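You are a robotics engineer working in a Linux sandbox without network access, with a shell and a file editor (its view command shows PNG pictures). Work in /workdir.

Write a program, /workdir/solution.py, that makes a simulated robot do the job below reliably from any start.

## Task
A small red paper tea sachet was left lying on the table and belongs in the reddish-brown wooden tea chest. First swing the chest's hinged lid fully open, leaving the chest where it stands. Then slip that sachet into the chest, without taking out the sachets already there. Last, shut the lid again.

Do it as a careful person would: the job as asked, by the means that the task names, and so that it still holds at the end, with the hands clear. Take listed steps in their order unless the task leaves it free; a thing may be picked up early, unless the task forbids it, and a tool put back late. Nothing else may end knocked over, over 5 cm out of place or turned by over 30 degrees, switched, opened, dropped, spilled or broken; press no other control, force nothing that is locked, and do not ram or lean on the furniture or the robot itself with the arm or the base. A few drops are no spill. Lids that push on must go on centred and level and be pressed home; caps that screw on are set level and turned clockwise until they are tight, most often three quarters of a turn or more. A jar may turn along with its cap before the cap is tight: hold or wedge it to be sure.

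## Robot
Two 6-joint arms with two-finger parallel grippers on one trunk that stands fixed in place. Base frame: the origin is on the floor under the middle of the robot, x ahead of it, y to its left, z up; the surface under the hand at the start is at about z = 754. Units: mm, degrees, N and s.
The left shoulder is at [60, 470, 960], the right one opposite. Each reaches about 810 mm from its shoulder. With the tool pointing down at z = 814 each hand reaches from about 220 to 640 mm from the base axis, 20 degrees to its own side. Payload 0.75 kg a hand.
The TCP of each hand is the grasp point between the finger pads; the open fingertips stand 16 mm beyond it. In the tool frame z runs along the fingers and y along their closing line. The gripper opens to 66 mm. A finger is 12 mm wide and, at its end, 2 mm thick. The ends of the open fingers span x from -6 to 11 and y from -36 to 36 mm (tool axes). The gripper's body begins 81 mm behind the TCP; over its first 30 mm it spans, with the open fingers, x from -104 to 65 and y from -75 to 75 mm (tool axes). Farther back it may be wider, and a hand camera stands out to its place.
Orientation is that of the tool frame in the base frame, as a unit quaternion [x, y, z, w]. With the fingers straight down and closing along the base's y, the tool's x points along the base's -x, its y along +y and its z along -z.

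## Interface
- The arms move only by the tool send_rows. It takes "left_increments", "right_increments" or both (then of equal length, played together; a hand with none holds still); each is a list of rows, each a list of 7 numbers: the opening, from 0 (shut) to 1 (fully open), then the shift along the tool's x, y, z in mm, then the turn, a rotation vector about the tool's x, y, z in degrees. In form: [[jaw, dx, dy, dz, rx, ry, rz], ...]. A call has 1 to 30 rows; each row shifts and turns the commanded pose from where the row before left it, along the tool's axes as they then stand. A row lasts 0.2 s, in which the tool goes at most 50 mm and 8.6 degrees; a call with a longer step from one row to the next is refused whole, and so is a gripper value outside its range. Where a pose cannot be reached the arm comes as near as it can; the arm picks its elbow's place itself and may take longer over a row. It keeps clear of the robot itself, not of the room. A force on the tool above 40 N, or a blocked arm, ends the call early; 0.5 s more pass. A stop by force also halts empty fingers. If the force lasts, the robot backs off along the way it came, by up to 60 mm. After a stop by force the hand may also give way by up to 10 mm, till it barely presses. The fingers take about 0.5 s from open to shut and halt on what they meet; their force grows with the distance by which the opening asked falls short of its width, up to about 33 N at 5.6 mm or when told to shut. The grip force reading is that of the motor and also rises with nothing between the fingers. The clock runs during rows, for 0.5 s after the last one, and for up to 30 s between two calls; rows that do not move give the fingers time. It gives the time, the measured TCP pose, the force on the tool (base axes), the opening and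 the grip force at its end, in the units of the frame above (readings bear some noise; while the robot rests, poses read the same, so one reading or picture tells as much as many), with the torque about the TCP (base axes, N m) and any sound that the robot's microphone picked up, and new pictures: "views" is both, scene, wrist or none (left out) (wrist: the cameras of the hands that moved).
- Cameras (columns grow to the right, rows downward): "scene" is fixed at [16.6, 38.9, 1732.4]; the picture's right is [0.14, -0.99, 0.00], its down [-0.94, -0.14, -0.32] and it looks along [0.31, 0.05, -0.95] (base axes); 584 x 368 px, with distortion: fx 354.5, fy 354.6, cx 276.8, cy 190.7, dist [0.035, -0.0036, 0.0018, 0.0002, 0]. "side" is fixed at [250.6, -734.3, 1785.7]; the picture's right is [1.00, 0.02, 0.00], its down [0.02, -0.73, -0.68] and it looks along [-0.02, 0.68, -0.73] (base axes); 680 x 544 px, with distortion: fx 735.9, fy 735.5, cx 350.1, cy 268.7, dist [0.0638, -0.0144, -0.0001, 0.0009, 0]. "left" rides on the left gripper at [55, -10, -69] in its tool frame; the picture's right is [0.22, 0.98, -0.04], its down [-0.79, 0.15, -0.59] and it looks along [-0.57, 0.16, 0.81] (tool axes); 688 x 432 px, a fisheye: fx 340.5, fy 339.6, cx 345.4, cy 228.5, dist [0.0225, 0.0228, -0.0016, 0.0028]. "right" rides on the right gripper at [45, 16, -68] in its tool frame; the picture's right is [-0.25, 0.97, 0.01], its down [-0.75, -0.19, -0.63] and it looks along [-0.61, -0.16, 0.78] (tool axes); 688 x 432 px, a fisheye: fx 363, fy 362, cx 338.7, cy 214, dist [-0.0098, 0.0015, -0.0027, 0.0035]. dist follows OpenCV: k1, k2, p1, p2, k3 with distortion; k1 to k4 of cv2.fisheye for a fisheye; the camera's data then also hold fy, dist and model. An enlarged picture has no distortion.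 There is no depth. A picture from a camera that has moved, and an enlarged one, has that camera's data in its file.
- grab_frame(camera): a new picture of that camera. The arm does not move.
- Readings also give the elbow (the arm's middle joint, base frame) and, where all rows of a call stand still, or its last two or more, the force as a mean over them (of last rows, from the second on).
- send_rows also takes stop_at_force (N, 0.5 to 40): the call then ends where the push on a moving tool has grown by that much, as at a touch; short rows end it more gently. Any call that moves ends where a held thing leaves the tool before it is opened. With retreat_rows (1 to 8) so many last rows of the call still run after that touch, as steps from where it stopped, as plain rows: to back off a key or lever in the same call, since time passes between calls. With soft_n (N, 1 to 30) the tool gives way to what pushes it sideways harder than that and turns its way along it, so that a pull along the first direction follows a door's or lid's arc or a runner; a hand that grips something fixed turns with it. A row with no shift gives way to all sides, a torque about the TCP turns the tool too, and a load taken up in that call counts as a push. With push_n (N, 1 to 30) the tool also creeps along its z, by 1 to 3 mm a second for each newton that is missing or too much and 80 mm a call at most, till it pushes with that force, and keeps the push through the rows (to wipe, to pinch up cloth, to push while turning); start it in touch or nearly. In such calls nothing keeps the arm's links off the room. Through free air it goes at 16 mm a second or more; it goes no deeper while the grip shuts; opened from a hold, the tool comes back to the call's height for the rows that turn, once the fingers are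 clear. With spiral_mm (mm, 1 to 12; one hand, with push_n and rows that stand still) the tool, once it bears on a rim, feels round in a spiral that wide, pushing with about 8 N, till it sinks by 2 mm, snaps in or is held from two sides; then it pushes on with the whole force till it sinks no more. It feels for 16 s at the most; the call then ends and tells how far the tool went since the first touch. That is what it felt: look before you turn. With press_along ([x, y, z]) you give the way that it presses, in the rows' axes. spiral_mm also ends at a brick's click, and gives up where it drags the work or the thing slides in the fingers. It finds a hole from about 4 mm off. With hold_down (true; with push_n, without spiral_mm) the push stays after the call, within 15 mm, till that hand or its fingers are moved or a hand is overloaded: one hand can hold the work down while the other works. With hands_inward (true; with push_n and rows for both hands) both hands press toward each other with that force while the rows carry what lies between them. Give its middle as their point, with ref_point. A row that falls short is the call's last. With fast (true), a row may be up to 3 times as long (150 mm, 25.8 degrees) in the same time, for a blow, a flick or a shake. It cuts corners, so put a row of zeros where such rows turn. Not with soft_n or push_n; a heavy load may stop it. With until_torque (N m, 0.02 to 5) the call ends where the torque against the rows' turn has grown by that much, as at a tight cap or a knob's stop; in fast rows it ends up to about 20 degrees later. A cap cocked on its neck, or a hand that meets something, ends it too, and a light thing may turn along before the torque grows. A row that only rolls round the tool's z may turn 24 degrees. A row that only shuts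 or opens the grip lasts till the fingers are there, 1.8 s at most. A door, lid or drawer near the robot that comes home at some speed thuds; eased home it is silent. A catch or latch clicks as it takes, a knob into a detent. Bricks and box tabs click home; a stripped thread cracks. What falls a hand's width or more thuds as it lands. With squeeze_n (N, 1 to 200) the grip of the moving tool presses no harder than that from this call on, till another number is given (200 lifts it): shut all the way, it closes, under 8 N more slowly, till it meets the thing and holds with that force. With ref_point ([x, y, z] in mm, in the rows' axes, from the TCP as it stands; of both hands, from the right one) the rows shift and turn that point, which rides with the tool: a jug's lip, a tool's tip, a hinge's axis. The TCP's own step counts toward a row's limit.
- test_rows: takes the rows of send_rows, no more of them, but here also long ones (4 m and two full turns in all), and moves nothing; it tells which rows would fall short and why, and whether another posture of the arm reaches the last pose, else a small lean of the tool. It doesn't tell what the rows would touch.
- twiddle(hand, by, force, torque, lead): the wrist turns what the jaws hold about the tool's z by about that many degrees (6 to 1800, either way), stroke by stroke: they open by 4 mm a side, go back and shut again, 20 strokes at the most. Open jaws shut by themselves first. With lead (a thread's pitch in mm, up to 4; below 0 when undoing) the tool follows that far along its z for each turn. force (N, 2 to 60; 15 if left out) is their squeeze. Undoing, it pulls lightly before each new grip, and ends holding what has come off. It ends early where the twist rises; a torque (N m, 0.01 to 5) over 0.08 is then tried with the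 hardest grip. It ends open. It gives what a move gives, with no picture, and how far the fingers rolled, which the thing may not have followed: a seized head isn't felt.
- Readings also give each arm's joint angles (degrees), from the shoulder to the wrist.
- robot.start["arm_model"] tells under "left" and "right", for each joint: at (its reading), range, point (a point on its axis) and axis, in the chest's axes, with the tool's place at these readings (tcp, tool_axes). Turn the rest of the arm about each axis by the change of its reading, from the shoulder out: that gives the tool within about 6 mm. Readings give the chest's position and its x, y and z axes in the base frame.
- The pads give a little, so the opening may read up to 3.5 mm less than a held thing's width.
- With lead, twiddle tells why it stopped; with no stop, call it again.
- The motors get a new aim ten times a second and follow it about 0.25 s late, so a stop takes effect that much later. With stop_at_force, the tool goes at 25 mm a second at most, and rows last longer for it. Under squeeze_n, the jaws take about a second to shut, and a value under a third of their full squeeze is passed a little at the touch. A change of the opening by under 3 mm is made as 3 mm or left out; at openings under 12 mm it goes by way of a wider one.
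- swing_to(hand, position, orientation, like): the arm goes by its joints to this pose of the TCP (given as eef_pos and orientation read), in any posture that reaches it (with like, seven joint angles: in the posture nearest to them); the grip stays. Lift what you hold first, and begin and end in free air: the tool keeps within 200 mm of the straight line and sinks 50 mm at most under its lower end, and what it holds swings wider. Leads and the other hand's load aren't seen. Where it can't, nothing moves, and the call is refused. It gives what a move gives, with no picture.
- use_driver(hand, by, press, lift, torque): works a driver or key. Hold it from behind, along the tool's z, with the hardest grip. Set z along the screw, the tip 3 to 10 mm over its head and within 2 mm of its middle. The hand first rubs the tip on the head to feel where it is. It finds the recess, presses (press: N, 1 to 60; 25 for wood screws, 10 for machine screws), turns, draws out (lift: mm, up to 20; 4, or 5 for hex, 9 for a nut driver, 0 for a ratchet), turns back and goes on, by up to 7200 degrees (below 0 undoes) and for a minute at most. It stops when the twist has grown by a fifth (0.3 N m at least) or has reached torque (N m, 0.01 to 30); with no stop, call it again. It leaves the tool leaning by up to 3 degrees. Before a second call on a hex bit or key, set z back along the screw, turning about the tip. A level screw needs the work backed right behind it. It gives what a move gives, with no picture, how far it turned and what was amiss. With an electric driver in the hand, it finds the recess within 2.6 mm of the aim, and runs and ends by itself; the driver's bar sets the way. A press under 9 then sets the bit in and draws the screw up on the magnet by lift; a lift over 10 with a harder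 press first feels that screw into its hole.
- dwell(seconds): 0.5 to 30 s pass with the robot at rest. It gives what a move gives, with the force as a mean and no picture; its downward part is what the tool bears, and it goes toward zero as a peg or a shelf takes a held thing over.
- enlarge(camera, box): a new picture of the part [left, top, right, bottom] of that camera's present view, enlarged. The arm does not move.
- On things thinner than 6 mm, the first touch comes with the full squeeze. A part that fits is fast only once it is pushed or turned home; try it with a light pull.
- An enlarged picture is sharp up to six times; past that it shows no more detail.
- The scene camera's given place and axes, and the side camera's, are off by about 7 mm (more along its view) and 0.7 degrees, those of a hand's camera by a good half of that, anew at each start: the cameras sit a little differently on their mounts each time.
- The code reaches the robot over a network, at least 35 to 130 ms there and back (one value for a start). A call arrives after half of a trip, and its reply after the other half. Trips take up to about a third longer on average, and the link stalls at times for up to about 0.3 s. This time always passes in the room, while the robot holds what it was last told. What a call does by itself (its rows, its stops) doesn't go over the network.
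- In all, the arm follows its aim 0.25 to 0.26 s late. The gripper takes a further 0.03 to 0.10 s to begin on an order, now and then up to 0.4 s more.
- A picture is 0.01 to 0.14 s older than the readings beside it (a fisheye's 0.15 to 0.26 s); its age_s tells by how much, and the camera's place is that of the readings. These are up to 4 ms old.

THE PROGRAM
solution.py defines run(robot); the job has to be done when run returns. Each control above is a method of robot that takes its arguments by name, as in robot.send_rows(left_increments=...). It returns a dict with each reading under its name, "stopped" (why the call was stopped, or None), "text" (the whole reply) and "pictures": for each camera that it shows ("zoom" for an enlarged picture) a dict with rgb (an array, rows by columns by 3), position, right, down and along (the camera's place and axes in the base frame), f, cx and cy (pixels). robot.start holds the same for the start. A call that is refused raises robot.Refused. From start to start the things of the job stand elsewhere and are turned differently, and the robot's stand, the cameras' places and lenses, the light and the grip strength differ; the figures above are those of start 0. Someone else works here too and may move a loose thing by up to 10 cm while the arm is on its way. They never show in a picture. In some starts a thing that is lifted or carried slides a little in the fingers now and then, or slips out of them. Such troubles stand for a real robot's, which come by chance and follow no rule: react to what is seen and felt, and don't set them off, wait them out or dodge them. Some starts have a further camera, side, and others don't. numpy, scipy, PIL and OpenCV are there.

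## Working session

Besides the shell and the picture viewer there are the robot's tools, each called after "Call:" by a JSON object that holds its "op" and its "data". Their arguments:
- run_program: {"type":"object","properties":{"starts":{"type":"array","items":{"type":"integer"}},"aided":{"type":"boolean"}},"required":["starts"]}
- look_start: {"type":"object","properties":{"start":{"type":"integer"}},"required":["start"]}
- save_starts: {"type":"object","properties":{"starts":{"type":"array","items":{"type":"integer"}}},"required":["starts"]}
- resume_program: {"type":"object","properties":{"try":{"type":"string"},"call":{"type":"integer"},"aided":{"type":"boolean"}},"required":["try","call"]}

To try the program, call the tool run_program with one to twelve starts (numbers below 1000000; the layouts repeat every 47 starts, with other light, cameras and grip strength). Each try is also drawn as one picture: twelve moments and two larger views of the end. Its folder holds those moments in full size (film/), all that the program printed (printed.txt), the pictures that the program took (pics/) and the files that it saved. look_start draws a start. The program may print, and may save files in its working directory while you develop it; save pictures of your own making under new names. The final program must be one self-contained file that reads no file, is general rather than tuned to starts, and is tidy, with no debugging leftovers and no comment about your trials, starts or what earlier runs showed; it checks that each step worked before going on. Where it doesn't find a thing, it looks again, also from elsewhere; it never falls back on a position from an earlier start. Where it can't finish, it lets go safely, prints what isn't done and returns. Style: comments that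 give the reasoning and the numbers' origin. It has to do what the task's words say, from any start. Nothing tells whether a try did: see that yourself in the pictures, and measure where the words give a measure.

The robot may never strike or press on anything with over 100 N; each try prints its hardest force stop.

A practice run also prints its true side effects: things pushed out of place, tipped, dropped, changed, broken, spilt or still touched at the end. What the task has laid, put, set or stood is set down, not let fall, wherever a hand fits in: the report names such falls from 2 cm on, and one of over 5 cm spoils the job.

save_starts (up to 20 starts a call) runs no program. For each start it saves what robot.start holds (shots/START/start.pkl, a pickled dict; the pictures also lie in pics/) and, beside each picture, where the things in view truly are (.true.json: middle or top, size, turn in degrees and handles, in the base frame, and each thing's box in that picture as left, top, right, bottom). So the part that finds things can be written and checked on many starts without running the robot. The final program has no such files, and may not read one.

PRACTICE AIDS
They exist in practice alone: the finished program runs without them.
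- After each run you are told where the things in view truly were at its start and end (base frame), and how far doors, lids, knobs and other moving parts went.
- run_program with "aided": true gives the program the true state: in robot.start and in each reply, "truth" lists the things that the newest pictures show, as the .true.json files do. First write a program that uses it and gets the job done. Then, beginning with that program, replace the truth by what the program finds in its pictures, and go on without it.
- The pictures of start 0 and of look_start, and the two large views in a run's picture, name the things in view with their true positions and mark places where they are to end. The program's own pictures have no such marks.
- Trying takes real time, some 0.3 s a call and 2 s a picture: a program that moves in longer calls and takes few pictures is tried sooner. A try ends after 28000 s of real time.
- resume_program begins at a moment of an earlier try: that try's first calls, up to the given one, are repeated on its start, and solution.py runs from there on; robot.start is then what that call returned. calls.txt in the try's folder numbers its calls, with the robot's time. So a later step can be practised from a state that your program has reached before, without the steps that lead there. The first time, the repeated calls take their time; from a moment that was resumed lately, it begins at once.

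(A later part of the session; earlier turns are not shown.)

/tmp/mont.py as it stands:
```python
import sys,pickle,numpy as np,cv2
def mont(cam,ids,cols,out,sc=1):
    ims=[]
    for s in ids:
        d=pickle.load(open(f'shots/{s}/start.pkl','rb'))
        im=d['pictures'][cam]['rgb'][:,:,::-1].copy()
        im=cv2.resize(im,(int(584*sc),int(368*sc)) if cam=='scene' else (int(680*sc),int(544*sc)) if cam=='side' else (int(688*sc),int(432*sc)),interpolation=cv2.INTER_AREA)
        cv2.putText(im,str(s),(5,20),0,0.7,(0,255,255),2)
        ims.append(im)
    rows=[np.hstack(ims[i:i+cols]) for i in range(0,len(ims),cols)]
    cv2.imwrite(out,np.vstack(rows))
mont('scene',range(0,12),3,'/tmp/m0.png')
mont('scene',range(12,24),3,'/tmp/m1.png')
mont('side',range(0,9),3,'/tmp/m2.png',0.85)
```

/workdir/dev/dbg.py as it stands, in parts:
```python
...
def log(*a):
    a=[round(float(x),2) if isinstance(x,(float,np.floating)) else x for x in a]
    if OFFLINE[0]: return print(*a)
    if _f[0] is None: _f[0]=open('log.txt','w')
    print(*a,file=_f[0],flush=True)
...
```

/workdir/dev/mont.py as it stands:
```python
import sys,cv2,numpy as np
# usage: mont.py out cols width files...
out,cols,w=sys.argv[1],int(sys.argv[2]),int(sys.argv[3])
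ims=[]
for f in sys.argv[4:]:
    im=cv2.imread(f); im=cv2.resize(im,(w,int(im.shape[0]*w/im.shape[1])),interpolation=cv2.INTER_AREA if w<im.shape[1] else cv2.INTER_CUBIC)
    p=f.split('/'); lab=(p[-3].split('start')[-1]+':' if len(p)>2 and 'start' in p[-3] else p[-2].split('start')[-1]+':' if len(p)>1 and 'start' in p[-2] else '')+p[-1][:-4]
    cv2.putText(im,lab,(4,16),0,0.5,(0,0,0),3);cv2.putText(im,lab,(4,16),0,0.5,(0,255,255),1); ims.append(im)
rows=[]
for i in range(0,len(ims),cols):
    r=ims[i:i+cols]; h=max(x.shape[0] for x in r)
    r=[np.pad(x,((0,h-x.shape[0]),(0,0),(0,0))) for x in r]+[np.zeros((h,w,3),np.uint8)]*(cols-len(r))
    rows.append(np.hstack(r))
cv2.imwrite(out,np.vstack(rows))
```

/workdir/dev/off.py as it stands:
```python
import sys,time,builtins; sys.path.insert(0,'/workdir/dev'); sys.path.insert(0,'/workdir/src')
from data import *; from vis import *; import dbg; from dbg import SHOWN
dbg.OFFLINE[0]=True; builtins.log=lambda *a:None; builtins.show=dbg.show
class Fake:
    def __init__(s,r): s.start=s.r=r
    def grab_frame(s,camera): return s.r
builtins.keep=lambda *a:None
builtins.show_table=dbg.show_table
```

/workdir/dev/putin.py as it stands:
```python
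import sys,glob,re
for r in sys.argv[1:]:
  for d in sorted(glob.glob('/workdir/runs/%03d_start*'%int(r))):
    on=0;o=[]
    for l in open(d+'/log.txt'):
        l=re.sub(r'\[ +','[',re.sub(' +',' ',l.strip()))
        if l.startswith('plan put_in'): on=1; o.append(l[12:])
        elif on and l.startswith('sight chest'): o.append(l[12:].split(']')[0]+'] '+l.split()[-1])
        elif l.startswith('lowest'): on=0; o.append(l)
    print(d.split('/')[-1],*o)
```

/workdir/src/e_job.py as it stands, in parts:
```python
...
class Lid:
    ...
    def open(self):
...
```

Call:
{"op": "run_program", "data": {"starts": [9,25,35,29,40,3,44,18,19,26,13,46], "aided": true}}

```text
start 9: the program ran to its end; ended at 273 s after 263 calls; force stops 0; side effects: none; picture: runs/022_start9/film.png
truly, at the start (base frame, mm): tea chest lid middle [602.0, 63.0, 840.0], turned to 15.4 degrees (shut 0.0, open 92.0); tea sachet middle [437.0, -25.0, 749.0], turned -112.0 degrees; napkin middle [315.0, -335.0, 747.0], its own corners [[364.0, -241.0, 747.0], [364.0, -242.0, 748.0], [355.0, -430.0, 747.0], [358.0, -430.0, 747.0]], 52% lying open; fork middle [410.0, -287.0, 752.0], turned -78.0 degrees; tea sachet middle [551.0, 12.0, 783.0], turned -76.0 degrees; tea sachet middle [533.0, 83.0, 783.0], turned -76.0 degrees; tea sachet middle [514.0, 156.0, 783.0], turned -76.0 degrees
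truly, at the end (base frame, mm): tea chest lid middle [613.0, 63.0, 820.0], turned to -0.0 degrees (shut 0.0, open 92.0); tea sachet middle [603.0, -55.0, 775.0], turned 105.0 degrees; napkin middle [315.0, -335.0, 747.0], its own corners [[364.0, -241.0, 747.0], [364.0, -242.0, 748.0], [355.0, -430.0, 747.0], [358.0, -430.0, 747.0]], 52% lying open; fork middle [410.0, -287.0, 752.0], turned -78.0 degrees; bread plate middle [572.0, -359.0, 757.0], turned 72.0 degrees
truly, parts that move: tea chest lid turns from 0 (shut) to 92 (open) degrees: 15.4 at the start, -0 to 92 on the way, -0 at the end
Setback while trying to open the lid: the fingers did not get round the knob
Setback while trying to open the lid: the arm fell short
Setback while trying to open the lid: the arm fell short
Done: the sachet is in the chest and the lid is shut.

start 25: the program ran to its end; ended at 214 s after 194 calls; force stops 0; side effects: none; picture: runs/022_start25/film.png
truly, at the start (base frame, mm): tea chest lid middle [545.0, 142.0, 818.0], turned to -0.0 degrees (shut 0.0, open 92.0); tea sachet middle [384.0, -7.0, 750.0], turned -63.0 degrees; napkin middle [287.0, -336.0, 748.0], its own corners [[343.0, -246.0, 748.0], [342.0, -247.0, 749.0], [320.0, -434.0, 749.0], [322.0, -434.0, 748.0]], 52% lying open; fork middle [392.0, -315.0, 754.0], turned -114.0 degrees; tea chest middle [545.0, 142.0, 770.0], turned -115.0 degrees
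truly, at the end (base frame, mm): tea chest lid middle [543.0, 141.0, 818.0], turned to -0.0 degrees (shut 0.0, open 92.0); tea sachet middle [461.0, 60.0, 774.0], turned 65.0 degrees; napkin middle [287.0, -336.0, 748.0], its own corners [[343.0, -246.0, 748.0], [342.0, -247.0, 749.0], [320.0, -434.0, 749.0], [322.0, -434.0, 748.0]], 52% lying open; fork middle [392.0, -315.0, 754.0], turned -114.0 degrees; bread plate middle [506.0, -334.0, 758.0], turned 145.0 degrees
truly, parts that move: tea chest lid turns from 0 (shut) to 92 (open) degrees: -0 at the start, -0 to 92 on the way, -0 at the end
Done: the sachet is in the chest and the lid is shut.

start 35: the program ran to its end; ended at 264 s after 221 calls; force stops 0; side effects: none; picture: runs/022_start35/film.png
truly, at the start (base frame, mm): tea chest lid middle [518.0, 197.0, 826.0], turned to -0.0 degrees (shut 0.0, open 92.0); tea sachet middle [403.0, 10.0, 754.0], turned 128.0 degrees; tea chest middle [518.0, 197.0, 775.0], turned -84.0 degrees; napkin middle [307.0, -298.0, 752.0], its own corners [[354.0, -203.0, 752.0], [353.0, -204.0, 753.0], [349.0, -392.0, 752.0], [351.0, -392.0, 752.0]], 52% lying open
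truly, at the end (base frame, mm): tea chest lid middle [516.0, 195.0, 826.0], turned to -0.0 degrees (shut 0.0, open 92.0); tea sachet middle [485.0, 78.0, 780.0], turned -84.0 degrees; napkin middle [307.0, -298.0, 752.0], its own corners [[354.0, -203.0, 752.0], [353.0, -204.0, 753.0], [349.0, -392.0, 752.0], [351.0, -392.0, 752.0]], 52% lying open; fork middle [471.0, -318.0, 757.0], turned -110.0 degrees
truly, parts that move: tea chest lid turns from 0 (shut) to 92 (open) degrees: -0 at the start, -0 to 92 on the way, -0 at the end
Setback while trying to put the sachet into the chest: stopped in row 14 (left hand): the held thing left the tool; the commanded pose is now the measured one
Done: the sachet is in the chest and the lid is shut.

start 29: the program ran to its end; ended at 210 s after 192 calls; force stops 0; side effects: none; picture: runs/022_start29/film.png
truly, at the start (base frame, mm): tea chest lid middle [431.0, 198.0, 824.0], turned to -0.0 degrees (shut 0.0, open 92.0); tea sachet middle [304.0, 59.0, 757.0], turned -149.0 degrees; fork middle [360.0, -213.0, 761.0], turned -64.0 degrees; tea chest middle [431.0, 198.0, 777.0], turned -86.0 degrees; napkin middle [256.0, -245.0, 756.0], its own corners [[294.0, -146.0, 755.0], [294.0, -147.0, 757.0], [306.0, -335.0, 756.0], [308.0, -335.0, 755.0]], 52% lying open; bread plate middle [556.0, -183.0, 765.0], turned 157.0 degrees
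truly, at the end (base frame, mm): tea chest lid middle [435.0, 198.0, 824.0], turned to -0.0 degrees (shut 0.0, open 92.0); tea sachet middle [406.0, 93.0, 781.0], turned -85.0 degrees; napkin middle [256.0, -245.0, 756.0], its own corners [[294.0, -146.0, 755.0], [294.0, -147.0, 757.0], [306.0, -335.0, 756.0], [308.0, -335.0, 755.0]], 52% lying open; fork middle [360.0, -213.0, 761.0], turned -64.0 degrees; tea chest middle [435.0, 198.0, 777.0], turned -85.0 degrees
truly, parts that move: tea chest lid turns from 0 (shut) to 92 (open) degrees: -0 at the start, -0 to 92 on the way, -0 at the end
Setback while trying to put the sachet into the chest: the sachet is no longer where it was
Done: the sachet is in the chest and the lid is shut.

start 40: the program ran to its end; ended at 257 s after 232 calls; force stops 0; side effects: none; picture: runs/022_start40/film.png
truly, at the start (base frame, mm): tea chest lid middle [497.0, 114.0, 841.0], turned to 14.2 degrees (shut 0.0, open 92.0); tea sachet middle [334.0, -6.0, 747.0], turned -65.0 degrees; tea sachet middle [420.0, 223.0, 783.0], turned -84.0 degrees; tea sachet middle [427.0, 225.0, 783.0], turned -84.0 degrees; tea sachet middle [433.0, 224.0, 783.0], turned -84.0 degrees; tea sachet middle [439.0, 224.0, 783.0], turned -84.0 degrees; tea sachet middle [446.0, 227.0, 783.0], turned -84.0 degrees; tea sachet middle [452.0, 226.0, 783.0], turned -84.0 degrees; tea sachet middle [437.0, 69.0, 783.0], turned -84.0 degrees; tea sachet middle [429.0, 145.0, 783.0], turned -84.0 degrees; tea chest middle [487.0, 113.0, 769.0], turned -84.0 degrees; napkin middle [273.0, -301.0, 745.0], its own corners [[321.0, -207.0, 745.0], [321.0, -208.0, 746.0], [313.0, -396.0, 746.0], [316.0, -396.0, 745.0]],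 52% lying open; fork middle [370.0, -299.0, 751.0], turned -93.0 degrees
truly, at the end (base frame, mm): tea chest lid middle [482.0, 115.0, 822.0], turned to -0.0 degrees (shut 0.0, open 92.0); tea sachet middle [449.0, -3.0, 774.0], turned -85.0 degrees; napkin middle [273.0, -301.0, 745.0], its own corners [[321.0, -207.0, 745.0], [321.0, -208.0, 746.0], [313.0, -396.0, 746.0], [316.0, -396.0, 745.0]], 52% lying open; fork middle [370.0, -299.0, 751.0], turned -93.0 degrees; tea sachet middle [417.0, 226.0, 783.0], turned -85.0 degrees; tea sachet middle [423.0, 227.0, 783.0], turned -85.0 degrees; tea sachet middle [430.0, 226.0, 783.0], turned -85.0 degrees; tea sachet middle [436.0, 226.0, 783.0], turned -85.0 degrees; tea sachet middle [442.0, 228.0, 783.0], turned -85.0 degrees; tea sachet middle [449.0, 228.0, 783.0], turned -85.0 degrees; bread plate middle [496.0, -315.0, 755.0], turned 126.0 degrees
truly, parts that move: tea chest lid turns from 0 (shut) to 92 (open) degrees: 14.2 at the start, -0 to 92 on the way, -0 at the end
Setback while trying to open the lid: the hand camera does not show the chest where it was
Setback while trying to put the sachet into the chest: the sachet is no longer where it was
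Setback while trying to shut the lid: the hand camera does not show the chest where it was
Setback while trying to shut the lid: the hand camera does not show the chest where it was
Setback while trying to shut the lid: the hand camera does not show the chest where it was
Done: the sachet is in the chest and the lid is shut.

start 3: the program ran to its end; ended at 214 s after 198 calls; force stops 0; side effects: none; picture: runs/022_start3/film.png
truly, at the start (base frame, mm): tea chest lid middle [542.0, 155.0, 827.0], turned to -0.0 degrees (shut 0.0, open 92.0); tea sachet middle [376.0, 5.0, 761.0], turned -87.0 degrees; napkin middle [396.0, -242.0, 759.0], its own corners [[437.0, -144.0, 759.0], [436.0, -145.0, 760.0], [444.0, -333.0, 760.0], [447.0, -333.0, 759.0]], 52% lying open; fork middle [521.0, -250.0, 765.0], turned -90.0 degrees; tea chest middle [543.0, 155.0, 780.0], turned -85.0 degrees
truly, at the end (base frame, mm): tea chest lid middle [549.0, 154.0, 827.0], turned to -0.0 degrees (shut 0.0, open 92.0); tea sachet middle [519.0, 47.0, 785.0], turned -85.0 degrees; napkin middle [396.0, -242.0, 759.0], its own corners [[437.0, -144.0, 759.0], [436.0, -145.0, 760.0], [444.0, -333.0, 760.0], [447.0, -333.0, 759.0]], 52% lying open; fork middle [521.0, -250.0, 765.0], turned -90.0 degrees
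truly, parts that move: tea chest lid turns from 0 (shut) to 92 (open) degrees: -0 at the start, -0 to 92 on the way, -0 at the end
Setback while trying to put the sachet into the chest: the sachet is no longer where it was
Done: the sachet is in the chest and the lid is shut.

start 44: the program ran to its end; ended at 250 s after 220 calls; force stops 0; side effects: none; picture: runs/022_start44/film.png
truly, at the start (base frame, mm): tea chest lid middle [467.0, 215.0, 823.0], turned to -0.0 degrees (shut 0.0, open 92.0); tea sachet middle [298.0, -23.0, 756.0], turned 23.0 degrees; tea chest middle [467.0, 215.0, 776.0], turned -83.0 degrees; napkin middle [259.0, -297.0, 755.0], its own corners [[306.0, -202.0, 754.0], [305.0, -202.0, 756.0], [302.0, -391.0, 755.0], [305.0, -391.0, 754.0]], 52% lying open; fork middle [415.0, -279.0, 760.0], turned -124.0 degrees
truly, at the end (base frame, mm): tea chest lid middle [466.0, 214.0, 823.0], turned to -0.0 degrees (shut 0.0, open 92.0); tea sachet middle [441.0, 104.0, 780.0], turned 97.0 degrees; napkin middle [259.0, -297.0, 755.0], its own corners [[306.0, -202.0, 754.0], [305.0, -202.0, 756.0], [302.0, -391.0, 755.0], [305.0, -391.0, 754.0]], 52% lying open; fork middle [415.0, -279.0, 760.0], turned -124.0 degrees; bread plate middle [518.0, -345.0, 764.0], turned 89.0 degrees; tea chest middle [467.0, 214.0, 776.0], turned -83.0 degrees
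truly, parts that move: tea chest lid turns from 0 (shut) to 92 (open) degrees: -0 at the start, -0 to 92 on the way, -0 at the end
Setback while trying to put the sachet into the chest: the sachet is no longer where it was
Done: the sachet is in the chest and the lid is shut.

start 18: the program ran to its end; ended at 192 s after 178 calls; force stops 0; side effects: none; picture: runs/022_start18/film.png
truly, at the start (base frame, mm): tea chest lid middle [462.0, 86.0, 847.0], turned to 9.7 degrees (shut 0.0, open 92.0); tea sachet middle [300.0, 11.0, 759.0], turned 145.0 degrees; tea sachet middle [407.0, 40.0, 795.0], turned -82.0 degrees; tea sachet middle [386.0, 192.0, 795.0], turned -82.0 degrees; tea sachet middle [392.0, 193.0, 795.0], turned -82.0 degrees; tea sachet middle [398.0, 193.0, 795.0], turned -82.0 degrees; tea sachet middle [405.0, 193.0, 795.0], turned -82.0 degrees; tea sachet middle [411.0, 196.0, 795.0], turned -82.0 degrees; tea sachet middle [397.0, 115.0, 795.0], turned -82.0 degrees; tea chest middle [456.0, 85.0, 781.0], turned -82.0 degrees; napkin middle [198.0, -346.0, 757.0], its own corners [[255.0, -257.0, 757.0], [255.0, -258.0, 758.0], [230.0, -445.0, 758.0], [232.0, -444.0, 757.0]], 52% lying open; fork middle [311.0, -362.0, 763.0], turned -105.0 degrees
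truly, at the end (base frame, mm): tea chest lid middle [459.0, 84.0, 833.0], turned to -0.0 degrees (shut 0.0, open 92.0); tea sachet middle [432.0, -35.0, 786.0], turned 98.0 degrees; fork middle [311.0, -362.0, 763.0], turned -105.0 degrees; napkin middle [198.0, -346.0, 757.0], its own corners [[255.0, -257.0, 757.0], [255.0, -258.0, 758.0], [230.0, -445.0, 758.0], [232.0, -444.0, 757.0]], 52% lying open; tea sachet middle [389.0, 190.0, 795.0], turned -82.0 degrees; tea sachet middle [395.0, 191.0, 795.0], turned -82.0 degrees; tea sachet middle [401.0, 191.0, 795.0], turned -82.0 degrees; tea sachet middle [407.0, 191.0, 795.0], turned -82.0 degrees; tea sachet middle [413.0, 194.0, 795.0], turned -82.0 degrees; bread plate middle [497.0, -334.0, 767.0], turned 145.0 degrees
truly, parts that move: tea chest lid turns from 0 (shut) to 92 (open) degrees: 9.7 at the start, -0 to 92 on the way, -0 at the end
Done: the sachet is in the chest and the lid is shut.

start 19: the program ran to its end; ended at 206 s after 190 calls; force stops 0; side effects: none; picture: runs/022_start19/film.png
truly, at the start (base frame, mm): tea chest lid middle [562.0, 80.0, 826.0], turned to -0.0 degrees (shut 0.0, open 92.0); tea sachet middle [438.0, -73.0, 753.0], turned 89.0 degrees; tea chest middle [562.0, 80.0, 774.0], turned -79.0 degrees; napkin middle [307.0, -289.0, 751.0], its own corners [[357.0, -195.0, 751.0], [356.0, -196.0, 752.0], [347.0, -385.0, 752.0], [349.0, -384.0, 751.0]], 52% lying open; fork middle [432.0, -316.0, 757.0], turned -52.0 degrees
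truly, at the end (base frame, mm): tea chest lid middle [573.0, 75.0, 826.0], turned to -0.0 degrees (shut 0.0, open 92.0); tea sachet middle [552.0, -45.0, 780.0], turned -80.0 degrees; napkin middle [307.0, -289.0, 751.0], its own corners [[357.0, -195.0, 751.0], [356.0, -196.0, 752.0], [347.0, -385.0, 752.0], [349.0, -384.0, 751.0]], 52% lying open; fork middle [432.0, -316.0, 757.0], turned -52.0 degrees
truly, parts that move: tea chest lid turns from 0 (shut) to 92 (open) degrees: -0 at the start, -0 to 92 on the way, -0 at the end
Done: the sachet is in the chest and the lid is shut.

start 26: the program ran to its end; ended at 201 s after 179 calls; force stops 0; side effects: none; picture: runs/022_start26/film.png
truly, at the start (base frame, mm): tea chest lid middle [542.0, 135.0, 815.0], turned to -0.0 degrees (shut 0.0, open 92.0); tea sachet middle [355.0, -1.0, 750.0], turned 88.0 degrees; napkin middle [283.0, -296.0, 749.0], its own corners [[341.0, -207.0, 748.0], [341.0, -208.0, 750.0], [314.0, -395.0, 749.0], [316.0, -395.0, 748.0]], 52% lying open; tea chest middle [542.0, 135.0, 769.0], turned -108.0 degrees; fork middle [409.0, -276.0, 754.0], turned -112.0 degrees
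truly, at the end (base frame, mm): tea chest lid middle [538.0, 139.0, 815.0], turned to -0.0 degrees (shut 0.0, open 92.0); tea sachet middle [471.0, 52.0, 774.0], turned -107.0 degrees; napkin middle [283.0, -296.0, 749.0], its own corners [[341.0, -207.0, 748.0], [341.0, -208.0, 750.0], [314.0, -395.0, 749.0], [316.0, -395.0, 748.0]], 52% lying open; fork middle [409.0, -276.0, 754.0], turned -112.0 degrees; bread plate middle [543.0, -344.0, 758.0], turned 115.0 degrees
truly, parts that move: tea chest lid turns from 0 (shut) to 92 (open) degrees: -0 at the start, -0 to 92 on the way, -0 at the end
Done: the sachet is in the chest and the lid is shut.

start 13: the program ran to its end; ended at 202 s after 190 calls; force stops 0; side effects: none; picture: runs/022_start13/film.png
truly, at the start (base frame, mm): tea chest lid middle [523.0, -3.0, 827.0], turned to 6.2 degrees (shut 0.0, open 92.0); tea sachet middle [352.0, -177.0, 750.0], turned -106.0 degrees; tea sachet middle [479.0, 44.0, 783.0], turned -103.0 degrees; tea sachet middle [462.0, -25.0, 783.0], turned -103.0 degrees; tea sachet middle [496.0, 115.0, 783.0], turned -103.0 degrees; tea chest middle [520.0, -3.0, 770.0], turned -103.0 degrees; napkin middle [255.0, -394.0, 748.0], its own corners [[306.0, -300.0, 748.0], [305.0, -301.0, 749.0], [294.0, -489.0, 749.0], [296.0, -489.0, 748.0]], 52% lying open; fork middle [413.0, -425.0, 754.0], turned -47.0 degrees
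truly, at the end (base frame, mm): tea chest lid middle [529.0, -13.0, 819.0], turned to -0.0 degrees (shut 0.0, open 92.0); tea sachet middle [458.0, -106.0, 775.0], turned -106.0 degrees; napkin middle [255.0, -394.0, 748.0], its own corners [[306.0, -300.0, 748.0], [305.0, -301.0, 749.0], [294.0, -489.0, 749.0], [296.0, -489.0, 748.0]], 52% lying open; fork middle [413.0, -425.0, 754.0], turned -47.0 degrees; bread plate middle [543.0, -340.0, 758.0], turned 112.0 degrees
truly, parts that move: tea chest lid turns from 0 (shut) to 92 (open) degrees: 6.2 at the start, -0 to 92 on the way, -0 at the end
Done: the sachet is in the chest and the lid is shut.

start 46: the program ran to its end; ended at 213 s after 183 calls; force stops 0; side effects: none; picture: runs/022_start46/film.png
truly, at the start (base frame, mm): tea chest lid middle [501.0, 20.0, 832.0], turned to -0.0 degrees (shut 0.0, open 92.0); tea sachet middle [332.0, -59.0, 762.0], turned 9.0 degrees; tea chest middle [502.0, 20.0, 782.0], turned -98.0 degrees; napkin middle [345.0, -352.0, 761.0], its own corners [[403.0, -263.0, 760.0], [402.0, -264.0, 762.0], [376.0, -450.0, 761.0], [379.0, -450.0, 760.0]], 52% lying open
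truly, at the end (base frame, mm): tea chest lid middle [499.0, 15.0, 832.0], turned to -0.0 degrees (shut 0.0, open 92.0); tea sachet middle [444.0, -87.0, 788.0], turned -98.0 degrees; napkin middle [345.0, -352.0, 761.0], its own corners [[403.0, -263.0, 760.0], [402.0, -264.0, 762.0], [376.0, -450.0, 761.0], [379.0, -450.0, 760.0]], 52% lying open; fork middle [462.0, -367.0, 766.0], turned -74.0 degrees
truly, parts that move: tea chest lid turns from 0 (shut) to 92 (open) degrees: -0 at the start, -0 to 92 on the way, -0 at the end
Done: the sachet is in the chest and the lid is shut.
```

```bash
cd /workdir && dev/sm 22; python3 dev/putin.py 22
```

```text
3: SC1 <0> k g11 <48> <78> <92> SC91 SC92 pick:l11 !!the sachet is no longer where it was!! SC91 pick:l22 a0.8 H89 H62 H77 H64 low10 SC91 in27/3 SC91 <92> k k g13 <45> <0> SC1 | sh 0.59 0.0 l.86 r.84 t 210 [7. -2. 0. -0.6] lid -0.0 sachet [519.0, 47.0, 785.0] -85.0 34 57.0
9: SC13 <15> k k k !!the fingers did not get round the knob!! SC14 <15> STOP(row 10: joint 6 at its end (1 is at the shoulder); short by 3.0) !!the arm fell short!! SC17 <15> STOP(row 10: joint 6 at its end (1 is at the shoulder); short by 4.0) !!the arm fell short!! SC8 <16> k g12 <45> <76> <92> SC92 SC92 pick:r4 slid pick:r9 a-0.4 H90 H81 H87 H41 low9 SC92 in29/1 SC92 <92> k k g13 <48> <0> SC7 | sh 0.62 0.88 l.81 r.8 r.78 r.8 t 270 [21. 4. 0. 1.1] lid -0.0 sachet [603.0, -55.0, 775.0] 105.0 36 62.0
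13: SC0 <6> k g13 <46> <73> <92> SC93 SC93 pick:r17 a-0.5 H89 H79 H79 H72 low14 SC92 in32/1 SC92 <92> k k k g13 <51> <0> SC1 | sh 0.63 0.9 l.85 r.85 t 198 [7. -14. 0. -2.9] lid -0.0 sachet [458.0, -106.0, 775.0] -106.0 34 60.0
18: SC3 <11> k g13 <50> <77> <92> SC93 SC91 sa:scene(0.82) pick:r12 a-1.1 H89 H78 H82 H60 low13 SC92 in17/4 SC92 <92> k g14 <46> <0> SC2 | sh 0.63 0.92 l.84 r.79 r.78 r.87 t 188 [3. -2. 0. 0.] lid -0.0 sachet [432.0, -35.0, 786.0] 98.0 35 64.0
19: SC4 <0> k g13 <46> <74> <91> SC90 SC90 pick:r12 a0.1 H88 H88 H86 H55 low10 SC90 in21/1 SC90 <92> k k k g12 <43> <0> SC4 | sh 0.62 0.88 l.8 r.77 r.79 r.87 t 203 [11. -7. 0. -0.6] lid -0.0 sachet [552.0, -45.0, 780.0] -80.0 35 63.0
25: SC7 <0> k g14 <45> <75> <92> SC92 SC92 pick:l0 slid pick:l9 a-0.0 H84 H84 H85 H73 low13 SC91 in39/1 SC91 <92> k g13 <45> <0> SC6 | sh 0.62 0.85 l.85 r.83 t 211 [-3. -1. 0. 0.] lid -0.0 sachet [461.0, 60.0, 774.0] 65.0 34 59.0
26: SC2 <0> k g11 <48> <79> <92> SC92 SC91 pick:l9 a-0.3 H83 H88 H76 H62 low8 SC91 in25/1 SC91 <92> k g11 <48> <0> SC3 | sh 0.57 0.8 l.88 r.77 r.77 r.84 t 197 [-4. 5. 0. 1.1] lid -0.0 sachet [471.0, 52.0, 774.0] -107.0 35 57.0
29: SC0 <0> k g13 <48> <77> <92> SC93 SC93 pick:l8 !!the sachet is no longer where it was!! SC93 pick:l14 a0.0 H91 H84 H89 H58 low16 SC94 in20/0 SC94 <92> k g13 <46> <0> SC0 | sh 0.64 0.01 l.84 r.78 r.77 r.78 t 206 [4. 2. 0. 1.7] lid -0.0 sachet [406.0, 93.0, 781.0] -85.0 35 58.0
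35: SC9(0.65) <0> k g14 <45> <74> <92> SC92 SC92 pick:l3 slid pick:l13 a-0.3 H93 STOP(stopped in row 14 (left hand): the held thing left the ) !!stopped in row 14 (left hand): the held thing left the tool; t!! SC92 sa:scene(0.84) pick:l23 a0.8 H90 H60 H61 H71 low11 SC92 in36/4 SC92 <92> k g11 <44> <0> SC7(0.66) | sh 0.61 0.83 l.83 r.81 t 260 [-2. -2. 0. -0.1] lid -0.0 sachet [485.0, 78.0, 780.0] -84.0 35 63.0
40: SC15 <14> k g14 <47> <76> !!the hand camera does not show the chest where it was!! SC91 SC91 pick:l12 !!the sachet is no longer where it was!! SC91 pick:l18 a0.3 H86 H81 H79 H85 low11 SC90 in21/1 SC90 !!the hand camera does not show the chest where it was!! SC90 !!the hand camera does not show the chest where it was!! SC90 !!the hand camera does not show the chest where it was!! SC90 <92> k k g14 <45> <0> SC1 | sh 0.59 0.02 l.76 l.77 l.76 l.76 t 253 [-5. 0. 0. -1.2] lid -0.0 sachet [449.0, -3.0, 774.0] -85.0 35 65.0
44: SC0 <0> k g13 <47> <77> <92> SC93 SC93 pick:l11 !!the sachet is no longer where it was!! SC93 pick:l-18 slid pick:l10 a-0.7 H91 H84 H86 H69 low14 SC93 in21/2 SC93 <92> k k k g11 <44> <0> SC0 | sh 0.6 0.03 l.85 r.81 t 246 [0. -1. 0. 0.6] lid -0.0 sachet [441.0, 104.0, 780.0] 97.0 34 58.0
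46: SC0 <0> k g11 <45> <76> <92> SC91 SC91 sa:scene(0.84) pick:r14 a-0.4 H89 H78 H76 H62 low10 SC91 in41/2 SC92 <92> k k g11 <42> <0> SC9 | sh 0.66 0.88 l.85 r.78 r.82 t 209 [-2. -6. 0. 0.6] lid -0.0 sachet [444.0, -87.0, 788.0] -98.0 35 61.0
022_start13 right 21.75 (58, False, 0, 25) [1.5 1.2 2.7] 0.72 [-0.7 1.3 1. ] 0.88 lowest 14.25
022_start18 right 6.73 (58, False, 0, 25) [-1.9 -0.1 -0.2] 0.71 [1. -0.5 0.7] 0.8 lowest 13.48
022_start19 right 7.04 (58, False, 0.5, 0) [-1.3 -1.4 0.3] 0.75 [-0.4 -0. 1.5] 0.78 lowest 9.72
022_start25 left 2.53 (58, False, 0, 0) [1.5 0.1 -0. ] 0.78 [1.1 2.1 1.8] 0.81 lowest 12.55
022_start26 left 10.81 (58, False, 0, 0) [-5.8 -5.9 -1.4] 0.64 [4.9 7.9 2.2] 0.81 lowest 8.14
022_start29 left 8.32 (58, False, 0, 0) [-0.3 1.5 1.1] 0.67 [10.5 -5.3 3.6] 0.64 lowest 15.95
022_start3 left 11.59 (58, False, 0, 0) [2.3 3.9 0.7] 0.71 [2.6 -4.9 2.4] 0.77 lowest 10.26
022_start35 left 2.97 (58, False, 0, 0) left 19.68 (58, False, 0, 0) [-2.4 1.6 1.3] 0.69 [0.7 2.9 0.2] 0.68 lowest 10.54
022_start40 left 10.5 (58, False, 0, 0) [1.7 0.4 2.5] 0.77 [-3.5 0.2 0.5] 0.72 lowest 11.4
022_start44 left 8.2 (58, False, 0, 0) [1.1 1.9 0.4] 0.72 [-0.8 -2. 1.9] 0.75 lowest 13.99
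022_start46 right 22.81 (58, False, 0, 25) [1. 4.2 4.2] 0.75 [2.4 -4. 0.3] 0.77 lowest 9.54
022_start9 right 4.2 (58, False, 1, 25) [-1.8 2. 3.6] 0.72 [2.8 -0.4 0.4] 0.76 lowest 8.62
```

```bash
cd /workdir && grep -n -B3 SETBACK runs/022_start40/log.txt | cut -c1-200; echo; sed -n '1,75p' runs/022_start9/log.txt | grep -v -E "TRUTH|camera" | cut -c1-170
```

```text
75-  swing r 78.0 [ 255.7 -465.4 1072.9] [ 3.2  1.7 -2.8] [  5. -29. 116.  -3.  95.   0.] None
76- let go
77-   TRUTH chest moved [-3.  -1.   0.  -0.6] lid 91.9 sachet [334.0, -6.0, 747.0] -65.0 0 65.0
78:SETBACK the hand camera does not show the chest where it was
--
95-  move l 93.3 [337.6   9.7 793.7] err [ 0.2  1.8 -1.9] [0.4 0.  0.2] F [2.8, -3.8, 4.7] op 65.9 q [ 62.  42.  80.  -2.  45. -90.]
96-   [fit12]
97-  sight sachet [ 5.  -1.9 -1.6] [ 0.2  0.1 -0.9] share 0.02
98:SETBACK the sachet is no longer where it was
--
155-  move l 150.9 [ 331.7  108.7 1033. ] err [-0.4 -0.2  0.5] [-0.2  0.1 -0.1] F [9.2, -16.8, 5.5] op 65.9 q [ 65.  12.  83. -21.  76.  75.]
156-   [fit22]
157-  sight chest [-10.3  -1.8  -5.4] [-0.4 -2.3 -0.2] angle 103.58 share 0.69
158:SETBACK the hand camera does not show the chest where it was
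--
165-  move l 162.6 [ 331.7  108.8 1032.9] err [ 0.5 -0.3 -1.7] [-0.2  0.   0.1] F [8.5, -15.9, 5.4] op 65.9 q [ 65.  12.  83. -21.  75.  75.]
166-   [fit23]
167-  sight chest [-10.1  -1.5  -5.5] [-0.3 -2.4 -0.1] angle 103.51 share 0.69
168:SETBACK the hand camera does not show the chest where it was
--
175-  move l 174.5 [ 331.8  108.8 1032.9] err [ 0.2 -0.4  0.5] [-0.1 -0.1 -0.1] F [-5.1, 12.7, -3.1] op 65.9 q [ 65.  12.  83. -21.  75.  75.]
176-   [fit24]
177-  sight chest [-10.   -1.7  -4.9] [-0.3 -2.2 -0.2] angle 102.77 share 0.7
178:SETBACK the hand camera does not show the chest where it was

  move l 0.8 [ 262.4  125.3 1121. ] err [-0.   0.   0.1] [-0.  0. -0.] F [-2.1, 2.0, -9.1] op 66.0 q [ 60.  10.  65.   0. 106.  60.]
  swing l 2.6 [ 270.  450. 1080.] [ 2.7 -0.7 -3.6] [  6. -27. 113.  -0.  95.   6.] None
  move r 3.4 [ 275.2  -92.4 1069.8] err [ 0.6 -0.1  0.8] [ 0.  -0.1  0. ] F [-2.4, -2.4, -9.3] op 66.0 q [60. 16. 67. -0. 98. 60.]
  swing r 5.2 [ 270. -450. 1080.] [ 2.   0.7 -3. ] [  6. -27. 113.  -0.  95.   6.] None
chest scene [590.4  76.5 750. ] 13.97 1.03 12.88 0.73
  swing l 8.5 [ 430.7   80.1 1040. ] [-1.3  2.6 -7.6] [ 52.  28.  56. -15.  84.  51.] None
  move l 9.8 [443.   64.3 941.2] err [-0.7  0.2 -0.6] [-0.5  0.4  0.2] F [2.7, -2.5, 6.4] op 66.0 q [ 52.  34.  65. -16.  70.  55.]
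   [fit01]
  sight chest [-0.5 20.5  1.4] [-0.2  1.4  3. ] angle 15.36 share 0.83
 survey 15.36 [ 0.1 -0.   0.6  0.4  0.5 -2.4  3.2 17.7  4.9] [0.1 0.7 0.2] [0.4 0.4 0.6]
plan turn_by_knob left 5.27 (-45, 20)
  move l 15.0 [464.3  99.1 920.8] err [-0.8  1.2 -5.5] [-0.6  0.3  0.4] F [12.0, -14.4, -4.4] op 45.1 q [ 45.  22. 100. -14.  13.  95.]
   [fit02]
  sight chest [ 2.   0.1 -0.2] [-0.3 -0.3 -0. ] angle 15.35 share 0.81
  move l 17.9 [496.2  71.4 878.2] err [-1.5  1.9 -1.2] [-0.3  0.1  0.1] F [-10.9, 12.1, 5.4] op 45.1 q [ 45.  32.  92. -14.  11.  95.]
   [fit03]
  sight chest [ 0.8  0.5 -0.4] [0.2 0.1 0. ] angle 15.47 share 0.79
  move l 20.4 [509.7  59.9 860.8] err [-0.3  3.  -1.4] [-0.7 -0.2 -0.1] F [-10.2, 14.9, 2.8] op 45.1 q [ 45.  37.  86. -15.  12.  96.]
   [fit04]
  sight chest [-4.8 -0.4  1.6] [ 0.9 -2.4  1.5] angle 15.03 share 0.79
 knob miss [-1.3 -1.8  4.4]
  move l 22.7 [495.9  71.4 877.2] err [-2.1  1.1 -5.4] [-0.6  0.   0.3] F [13.1, -13.8, -7.1] op 45.1 q [44. 33. 90. -2. 13. 83.]
  move l 23.9 [509.5  56.8 861. ] err [-1.5  1.4 -2.3] [-0.6 -0.  -0.1] F [-14.9, 13.9, 2.9] op 45.1 q [44. 38. 84. -1. 14. 83.]
   [fit05]
  sight chest [-5.6 -0.8  9.7] [ 0.1  1.1 -0.1] angle 16.28 share 0.75
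 knob miss [-7.2  3.   6.6]
  move l 26.2 [497.2  71.5 880.9] err [ 0.7 -0.6 -5. ] [-0.5  0.1  0.3] F [15.1, -14.0, -5.1] op 45.1 q [44. 35. 87. -6. 14. 88.]
  move l 27.4 [512.1  58.7 865.4] err [-1.2 -0.8 -0.3] [-0.4  0.2  0.2] F [-16.3, 15.0, 3.4] op 45.1 q [44. 39. 82. -6. 15. 87.]
   [fit06]
  sight chest [-6.   0.7  1.4] [-2.7  1.1 -0.3] angle 17.44 share 0.73
 knob miss [-6.4 -1.2  2.7]
SETBACK the fingers did not get round the knob
  move l 30.3 [470.3  88.8 934.3] err [-2.8  1.7 -5.1] [-0.5  0.2 -0.2] F [14.3, -12.3, -5.3] op 45.1 q [44. 25. 93. -5. 19. 87.]
  move l 31.4 [ 467.5   90.5 1040. ] err [-2.9 -2.  -3.8] [-0.4  0.  -0.1] F [-0.1, 0.4, -8.8] op 45.1 q [44. 18. 82. -3. 37. 85.]
  swing l 33.3 [ 274.6  431.5 1077.5] [ 4.2 -1.4 -4.6] [ 11. -26. 112.  -0.  94.  14.] None
chest scene [599.7  78.1 750. ] 15.41 1.03 13.82 0.72
  swing l 36.5 [ 440.1   57.3 1036.8] [-1.7  3.4 -8.3] [ 56.  29.  59. -25.  76.  61.] None
  move l 37.9 [450.   62.2 940.2] err [ 1.   1.2 -2.8] [-0.4  0.1  0.1] F [3.1, -3.2, 6.2] op 66.0 q [ 56.  36.  66. -28.  63.  68.]
   [fit07]
  sight chest [ 1.8  1.  -2.6] [0.3 1.  0.1] angle 15.33 share 0.8
 survey 15.33 [-0.2 -0.3  0.5  0.3  0.4 -3.5 -0.5 17.2  3.7] [ 1.6  1.1 -1.8] [ 0.2  0.8 -0. ]
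plan turn_by_knob left 2.65 (-60, 20)
STOP None ['clock: 43.6', 'left hand out of reach, approached as far as the arm can: row 10 (row 10: joint 6 at its end (1 is at the shoulder); short by 3.0 mm and 2.0 de
SETBACK the arm fell short
  move l 45.0 [423.2 139.4 962.5] err [ 0.3  1.3 14.7] [ 2.4 -0.5  0.6] F [11.5, -11.3, -3.9] op 45.1 q [ 46.   6. 116. -36.   7. 120.]
  move l 46.1 [ 423.6  140.7 1040. ] err [-4.1  2.  17.6] [ 2.6 -0.4  0.5] F [1.5, 0.6, -9.1] op 45.1 q [ 46.  -2. 110. -15.  17.  98.]
  swing l 48.4 [ 273.9  432.4 1077.9] [ 3.5 -0.9 -4.4] [ 10. -26. 112.  -0.  94.  13.] None
chest scene [594.8  78.  750. ] 15.34 1.03 17.2 0.76
  swing l 51.6 [ 434.2   57.9 1037.6] [-1.1  3.3 -8.2] [ 56.  28.  60. -25.  76.  62.] None
  move l 53.0 [444.5  62.2 941. ] err [-1.8  1.6 -2.5] [-0.2  0.1  0.4] F [2.9, -3.2, 7.2] op 66.0 q [ 56.  35.  68. -28.  63.  70.]
   [fit08]
  sight chest [-3.9  1.4 -0.7] [ 0.2  0.8 -0. ] angle 15.42 share 0.81
 survey 15.42 [-0.2 -0.3  0.3  0.6  0.6 -3.7 -0.8 18.   2.6] [-2.9  1.2 -0.5] [ 0.2  0.6 -0. ]
plan turn_by_knob left 2.68 (-60, 20)
STOP None ['clock: 58.8', 'left hand out of reach, approached as far as the arm can: row 10 (row 10: joint 6 at its end (1 is at the shoulder); short by 4.0 mm and 1.0 de
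SETBACK the arm fell short
  move l 60.2 [416.6 139.4 961.7] err [ 0.2  3.1 16.1] [ 2.3 -0.3  0.6] F [11.1, -12.6, -4.1] op 45.1 q [ 46.   5. 116. -33.   6. 118.]
  move l 61.4 [ 416.8  142.5 1040. ] err [-5.4  2.7 16.2] [2.2 0.1 0.2] F [0.5, 0.2, -9.5] op 45.1 q [ 46.  -2. 110. -12.  17.  96.]
  swing l 63.6 [ 274.6  432.6 1077.9] [ 4.1 -1.  -4.5] [ 11. -26. 112.  -1.  94.  14.] None
chest scene [601.3  78.6 750. ] 15.39 1.03 7.5 0.72
  swing l 67.0 [ 461.3   86.4 1037.4] [-1.6  3.4 -8.6] [ 48.  29.  57. -11.  78.  37.] None
  move l 68.4 [472.2  92.5 942.1] err [ 1.4  1.5 -2.5] [-0.5  0.1  0.3] F [3.2, -2.8, 6.2] op 66.0 q [ 48.  35.  65. -13.  64.  40.]
   [fit09]
  sight chest [5.7 0.7 2.8] [ 0.5  1.5 -0.3] angle 16.31 share 0.87
```

```bash
cd /workdir && python3 dev/mont.py /tmp/m.png 2 688 runs/022_start40/fit22_chest.jpg runs/022_start40/fit25_chest.jpg runs/022_start9/fit03_chest.jpg runs/022_start9/fit04_chest.jpg runs/022_start9/fit05_chest.jpg runs/022_start9/fit06_chest.jpg; grep -E "TRUTH|knob miss|SETBACK" runs/022_start9/log.txt | head -20 | cut -c1-80
```

```text
   TRUTH chest moved [0. 0. 0. 0.] lid 15.4 sachet [437.0, -25.0, 749.0] -112.0 
   TRUTH chest moved [0. 0. 0. 0.] lid 15.4 sachet [437.0, -25.0, 749.0] -112.0 
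 knob miss [-1.3 -1.8  4.4]
   TRUTH chest moved [0. 0. 0. 0.] lid 15.4 sachet [437.0, -25.0, 749.0] -112.0 
 knob miss [-7.2  3.   6.6]
   TRUTH chest moved [1. 0. 0. 0.] lid 15.4 sachet [437.0, -25.0, 749.0] -112.0 
 knob miss [-6.4 -1.2  2.7]
   TRUTH chest moved [9.  4.  0.  1.8] lid 15.3 sachet [437.0, -25.0, 749.0] -11
SETBACK the fingers did not get round the knob
   TRUTH chest moved [9.  4.  0.  1.8] lid 15.3 sachet [437.0, -25.0, 749.0] -11
   TRUTH chest moved [9.  4.  0.  1.8] lid 15.3 sachet [437.0, -25.0, 749.0] -11
SETBACK the arm fell short
   TRUTH chest moved [9.  4.  0.  1.8] lid 15.3 sachet [437.0, -25.0, 749.0] -11
   TRUTH chest moved [9.  4.  0.  1.8] lid 15.3 sachet [437.0, -25.0, 749.0] -11
SETBACK the arm fell short
   TRUTH chest moved [9.  4.  0.  1.8] lid 15.3 sachet [437.0, -25.0, 749.0] -11
   TRUTH chest moved [9.  4.  0.  1.8] lid 15.3 sachet [437.0, -25.0, 749.0] -11
 knob miss [-1.  -1.6  1.1]
   TRUTH chest moved [9.  4.  0.  1.8] lid 15.3 sachet [437.0, -25.0, 749.0] -11
   TRUTH chest moved [12.   9.   0.   3.5] lid 45.3 sachet [437.0, -25.0, 749.0]
```

View /tmp/m.png

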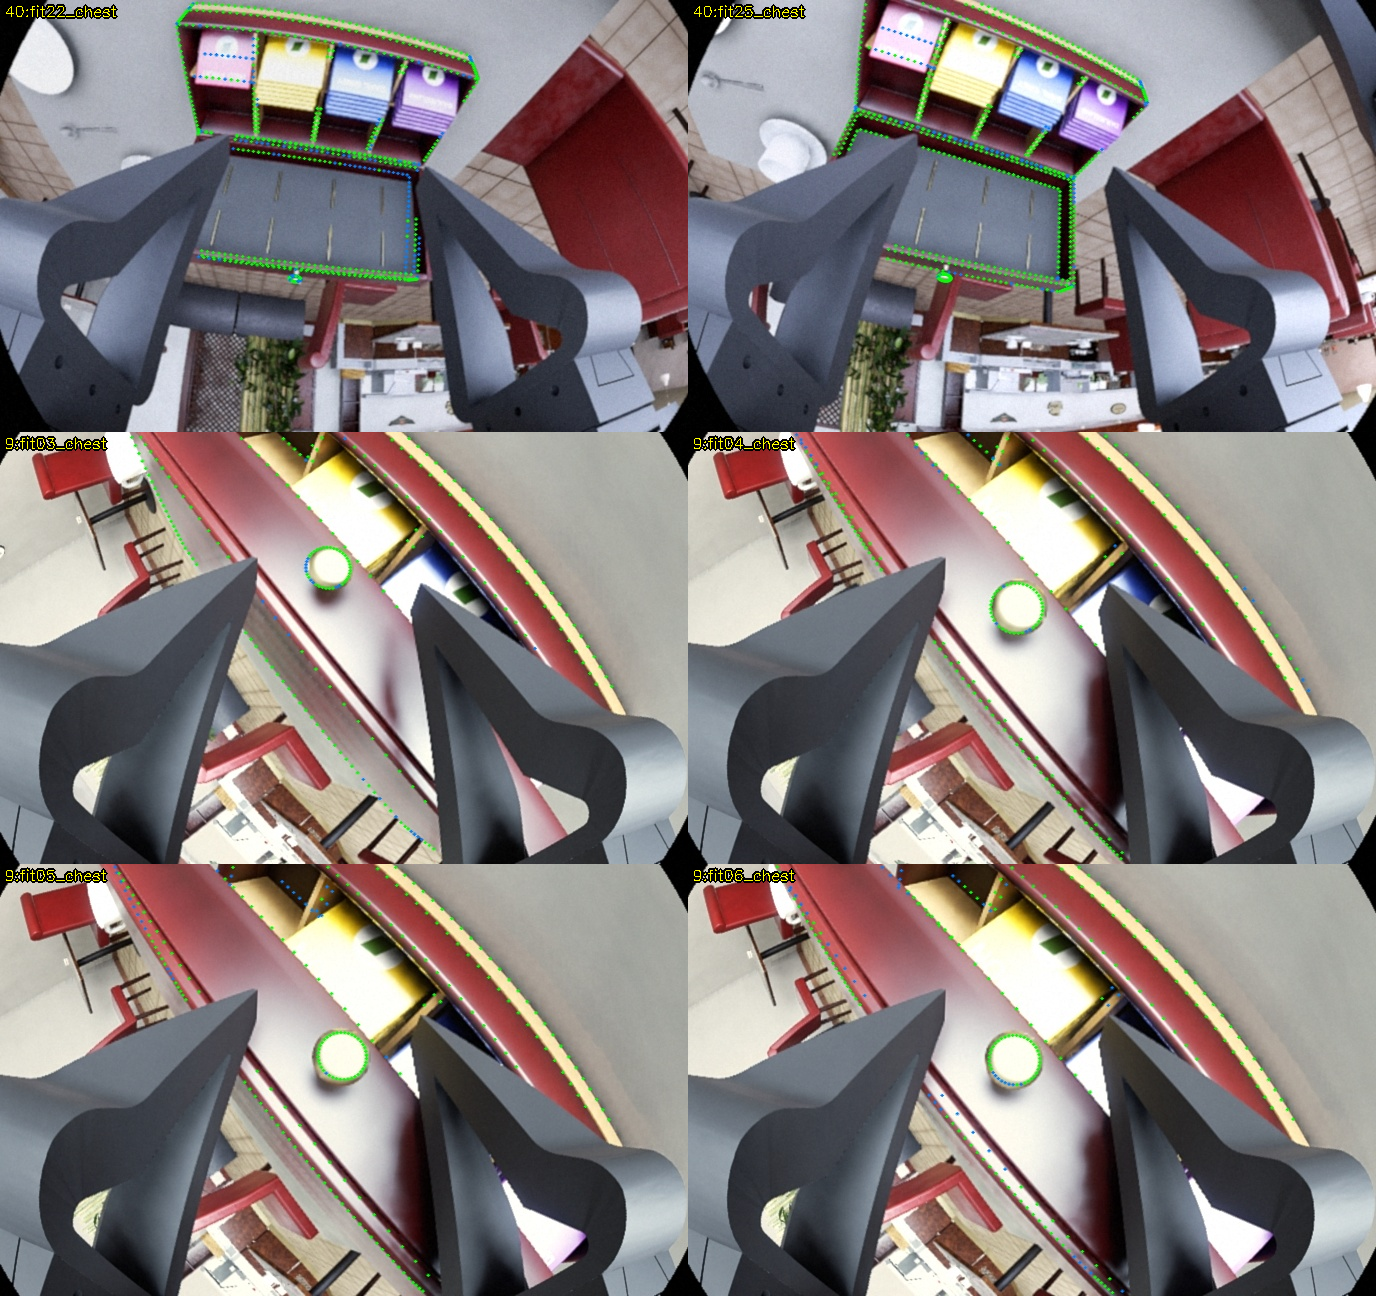

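```bash
cd /workdir && cat > dev/knobs.py <<'E'
import sys,glob,re
for r in sys.argv[1:]:
  for d in sorted(glob.glob('/workdir/runs/%03d_start*'%int(r))):
    on=0;o=[]
    for l in open(d+'/log.txt'):
        l=re.sub(r'\[ +','[',re.sub(' +',' ',l.strip()))
        f=lambda s:'('+','.join('%.0f'%float(x) for x in re.findall(r'-?[\d.]+',s.split(']')[0]))+')'
        if l.startswith('plan turn_by_knob'): on=1; o=[l.split(' ',4)[4]]
        elif on and l.startswith('sight chest'): o.append('s'+f(l[12:]))
        elif on and l.startswith('move'): e=f(l.split('err')[1])
        elif l.startswith('knob miss'): o.append('err'+e+' MISS'+f(l[9:]))
        elif on and l.startswith(('gripped','SETBACK')):
            on=0
            if len(o)>5: print(d.split('/')[-1],*o,l[:12])
E
python3 dev/knobs.py 19 20 21 22; cat dev/sights.py | head -40
```

```text
019_start42 (0, 75) s(-9,-19,-4) s(-0,6,-1) s(-1,1,-1) err(-1,-0,-4) MISS(-5,-0,1) s(-0,0,0) err(-0,0,-5) MISS(-1,-1,-0) gripped 10.8
020_start11 (0, 65) s(-5,2,-0) s(-0,2,-2) s(-5,-1,-1) err(0,-0,-2) MISS(-4,2,3) s(-1,-2,0) err(0,-2,-1) MISS(0,4,1) gripped 13.1
020_start16 (0, 75) s(-5,-3,-2) s(-1,-0,-2) s(-2,-2,-1) err(-1,-0,-3) MISS(-4,0,2) s(-1,-1,-0) err(-1,0,-2) MISS(0,-1,1) gripped 13.3
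020_start43 (30, 75) s(-4,-6,-4) s(-1,5,-4) s(0,0,-1) err(0,-1,-4) MISS(-4,1,-2) s(-1,-0,0) err(0,-1,-5) MISS(-1,1,0) gripped 12.8
021_start54 (0, 75) s(-6,-1,-2) s(1,1,-3) s(-2,0,-1) err(-1,-0,-3) MISS(-5,0,2) s(-2,0,0) err(-1,-0,-2) MISS(-0,-0,1) gripped 12.9
022_start13 (15, 75) s(-4,5,-8) s(-1,0,-1) s(-6,-3,1) err(-5,-6,-3) MISS(-4,12,6) s(-8,7,-3) err(-6,-6,-6) MISS(-8,-2,9) s(-4,-1,1) err(-4,-4,-6) MISS(1,1,2) gripped 13.3
022_start19 (15, 75) s(-13,7,-0) s(-10,-5,-0) s(11,0,-7) err(-2,-3,0) MISS(-4,2,-11) s(0,1,-2) err(-1,-1,-5) MISS(-7,-3,-3) s(-2,-1,1) err(-0,-0,-5) MISS(-0,0,2) gripped 11.5
022_start3 (0, 75) s(-1,-3,-5) s(1,0,-2) s(4,0,0) err(-0,-0,-4) MISS(-2,0,-5) s(-2,0,-0) err(-1,-0,-4) MISS(-1,-0,3) gripped 13.0
022_start40 (0, 75) s(-3,1,-1) s(-1,-1,-2) s(-2,-1,-1) err(0,0,-4) MISS(-5,1,0) s(-1,1,0) err(-1,0,-5) MISS(-1,-0,1) gripped 13.5
022_start44 (0, 75) s(-2,0,-4) s(-0,-2,-1) s(4,2,1) err(0,-0,-2) MISS(-0,-1,-4) s(-5,-1,-1) err(-0,0,-1) MISS(-2,0,5) s(-0,-0,-0) err(0,-1,-1) MISS(-0,1,-1) gripped 11.0
022_start46 (0, 75) s(-2,-5,-4) s(2,-1,-1) s(0,0,0) err(-0,-0,-5) MISS(-4,0,-2) s(2,-0,0) err(-1,-0,-6) MISS(-1,1,-2) gripped 11.1
022_start9 (-45, 20) s(2,0,-0) s(1,0,-0) s(-5,-0,2) err(-0,3,-1) MISS(-1,-2,4) s(-6,-1,10) err(-2,1,-2) MISS(-7,3,7) s(-6,1,1) err(-1,-1,-0) MISS(-6,-1,3) SETBACK the 
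022_start9 (30, 75) s(-9,2,-2) s(3,-3,-4) s(-1,5,0) err(-1,-2,-4) MISS(-4,-3,1) s(-1,-0,-1) err(-1,1,-5) MISS(-2,-2,1) gripped 13.4
from off import *; import d_arm,c_models; from d_arm import *
class FA(Arm):
    def __init__(s,d): s.d=d; s.camera=d['camera']; s.held=d['held'] and Sachet(*d['held'])
    opening=property(lambda s:s.d['opening'])
    def tool(s): return s.d['tool']
def load(f):
    d=pickle.load(open(f,'rb')); v=View.__new__(View); v.__dict__.update(d['view']); v.rgb=v.rgb.astype(np.float32)
    th=d['truth']; th=th['things'] if isinstance(th,dict) else th
    l=[t['now'] for t in th or [] if t['name']=='tea chest lid']
    d['true']=l[0] if l else None; d['tag']=f.split('start')[1].replace('/sight',':')[:-4]
    return d,v,FA(d),Chest(*d['chest'])
def files(run,st='*'): return sorted(glob.glob(f'/workdir/runs/{run:03d}_start{st}/sight*.pkl'))
```

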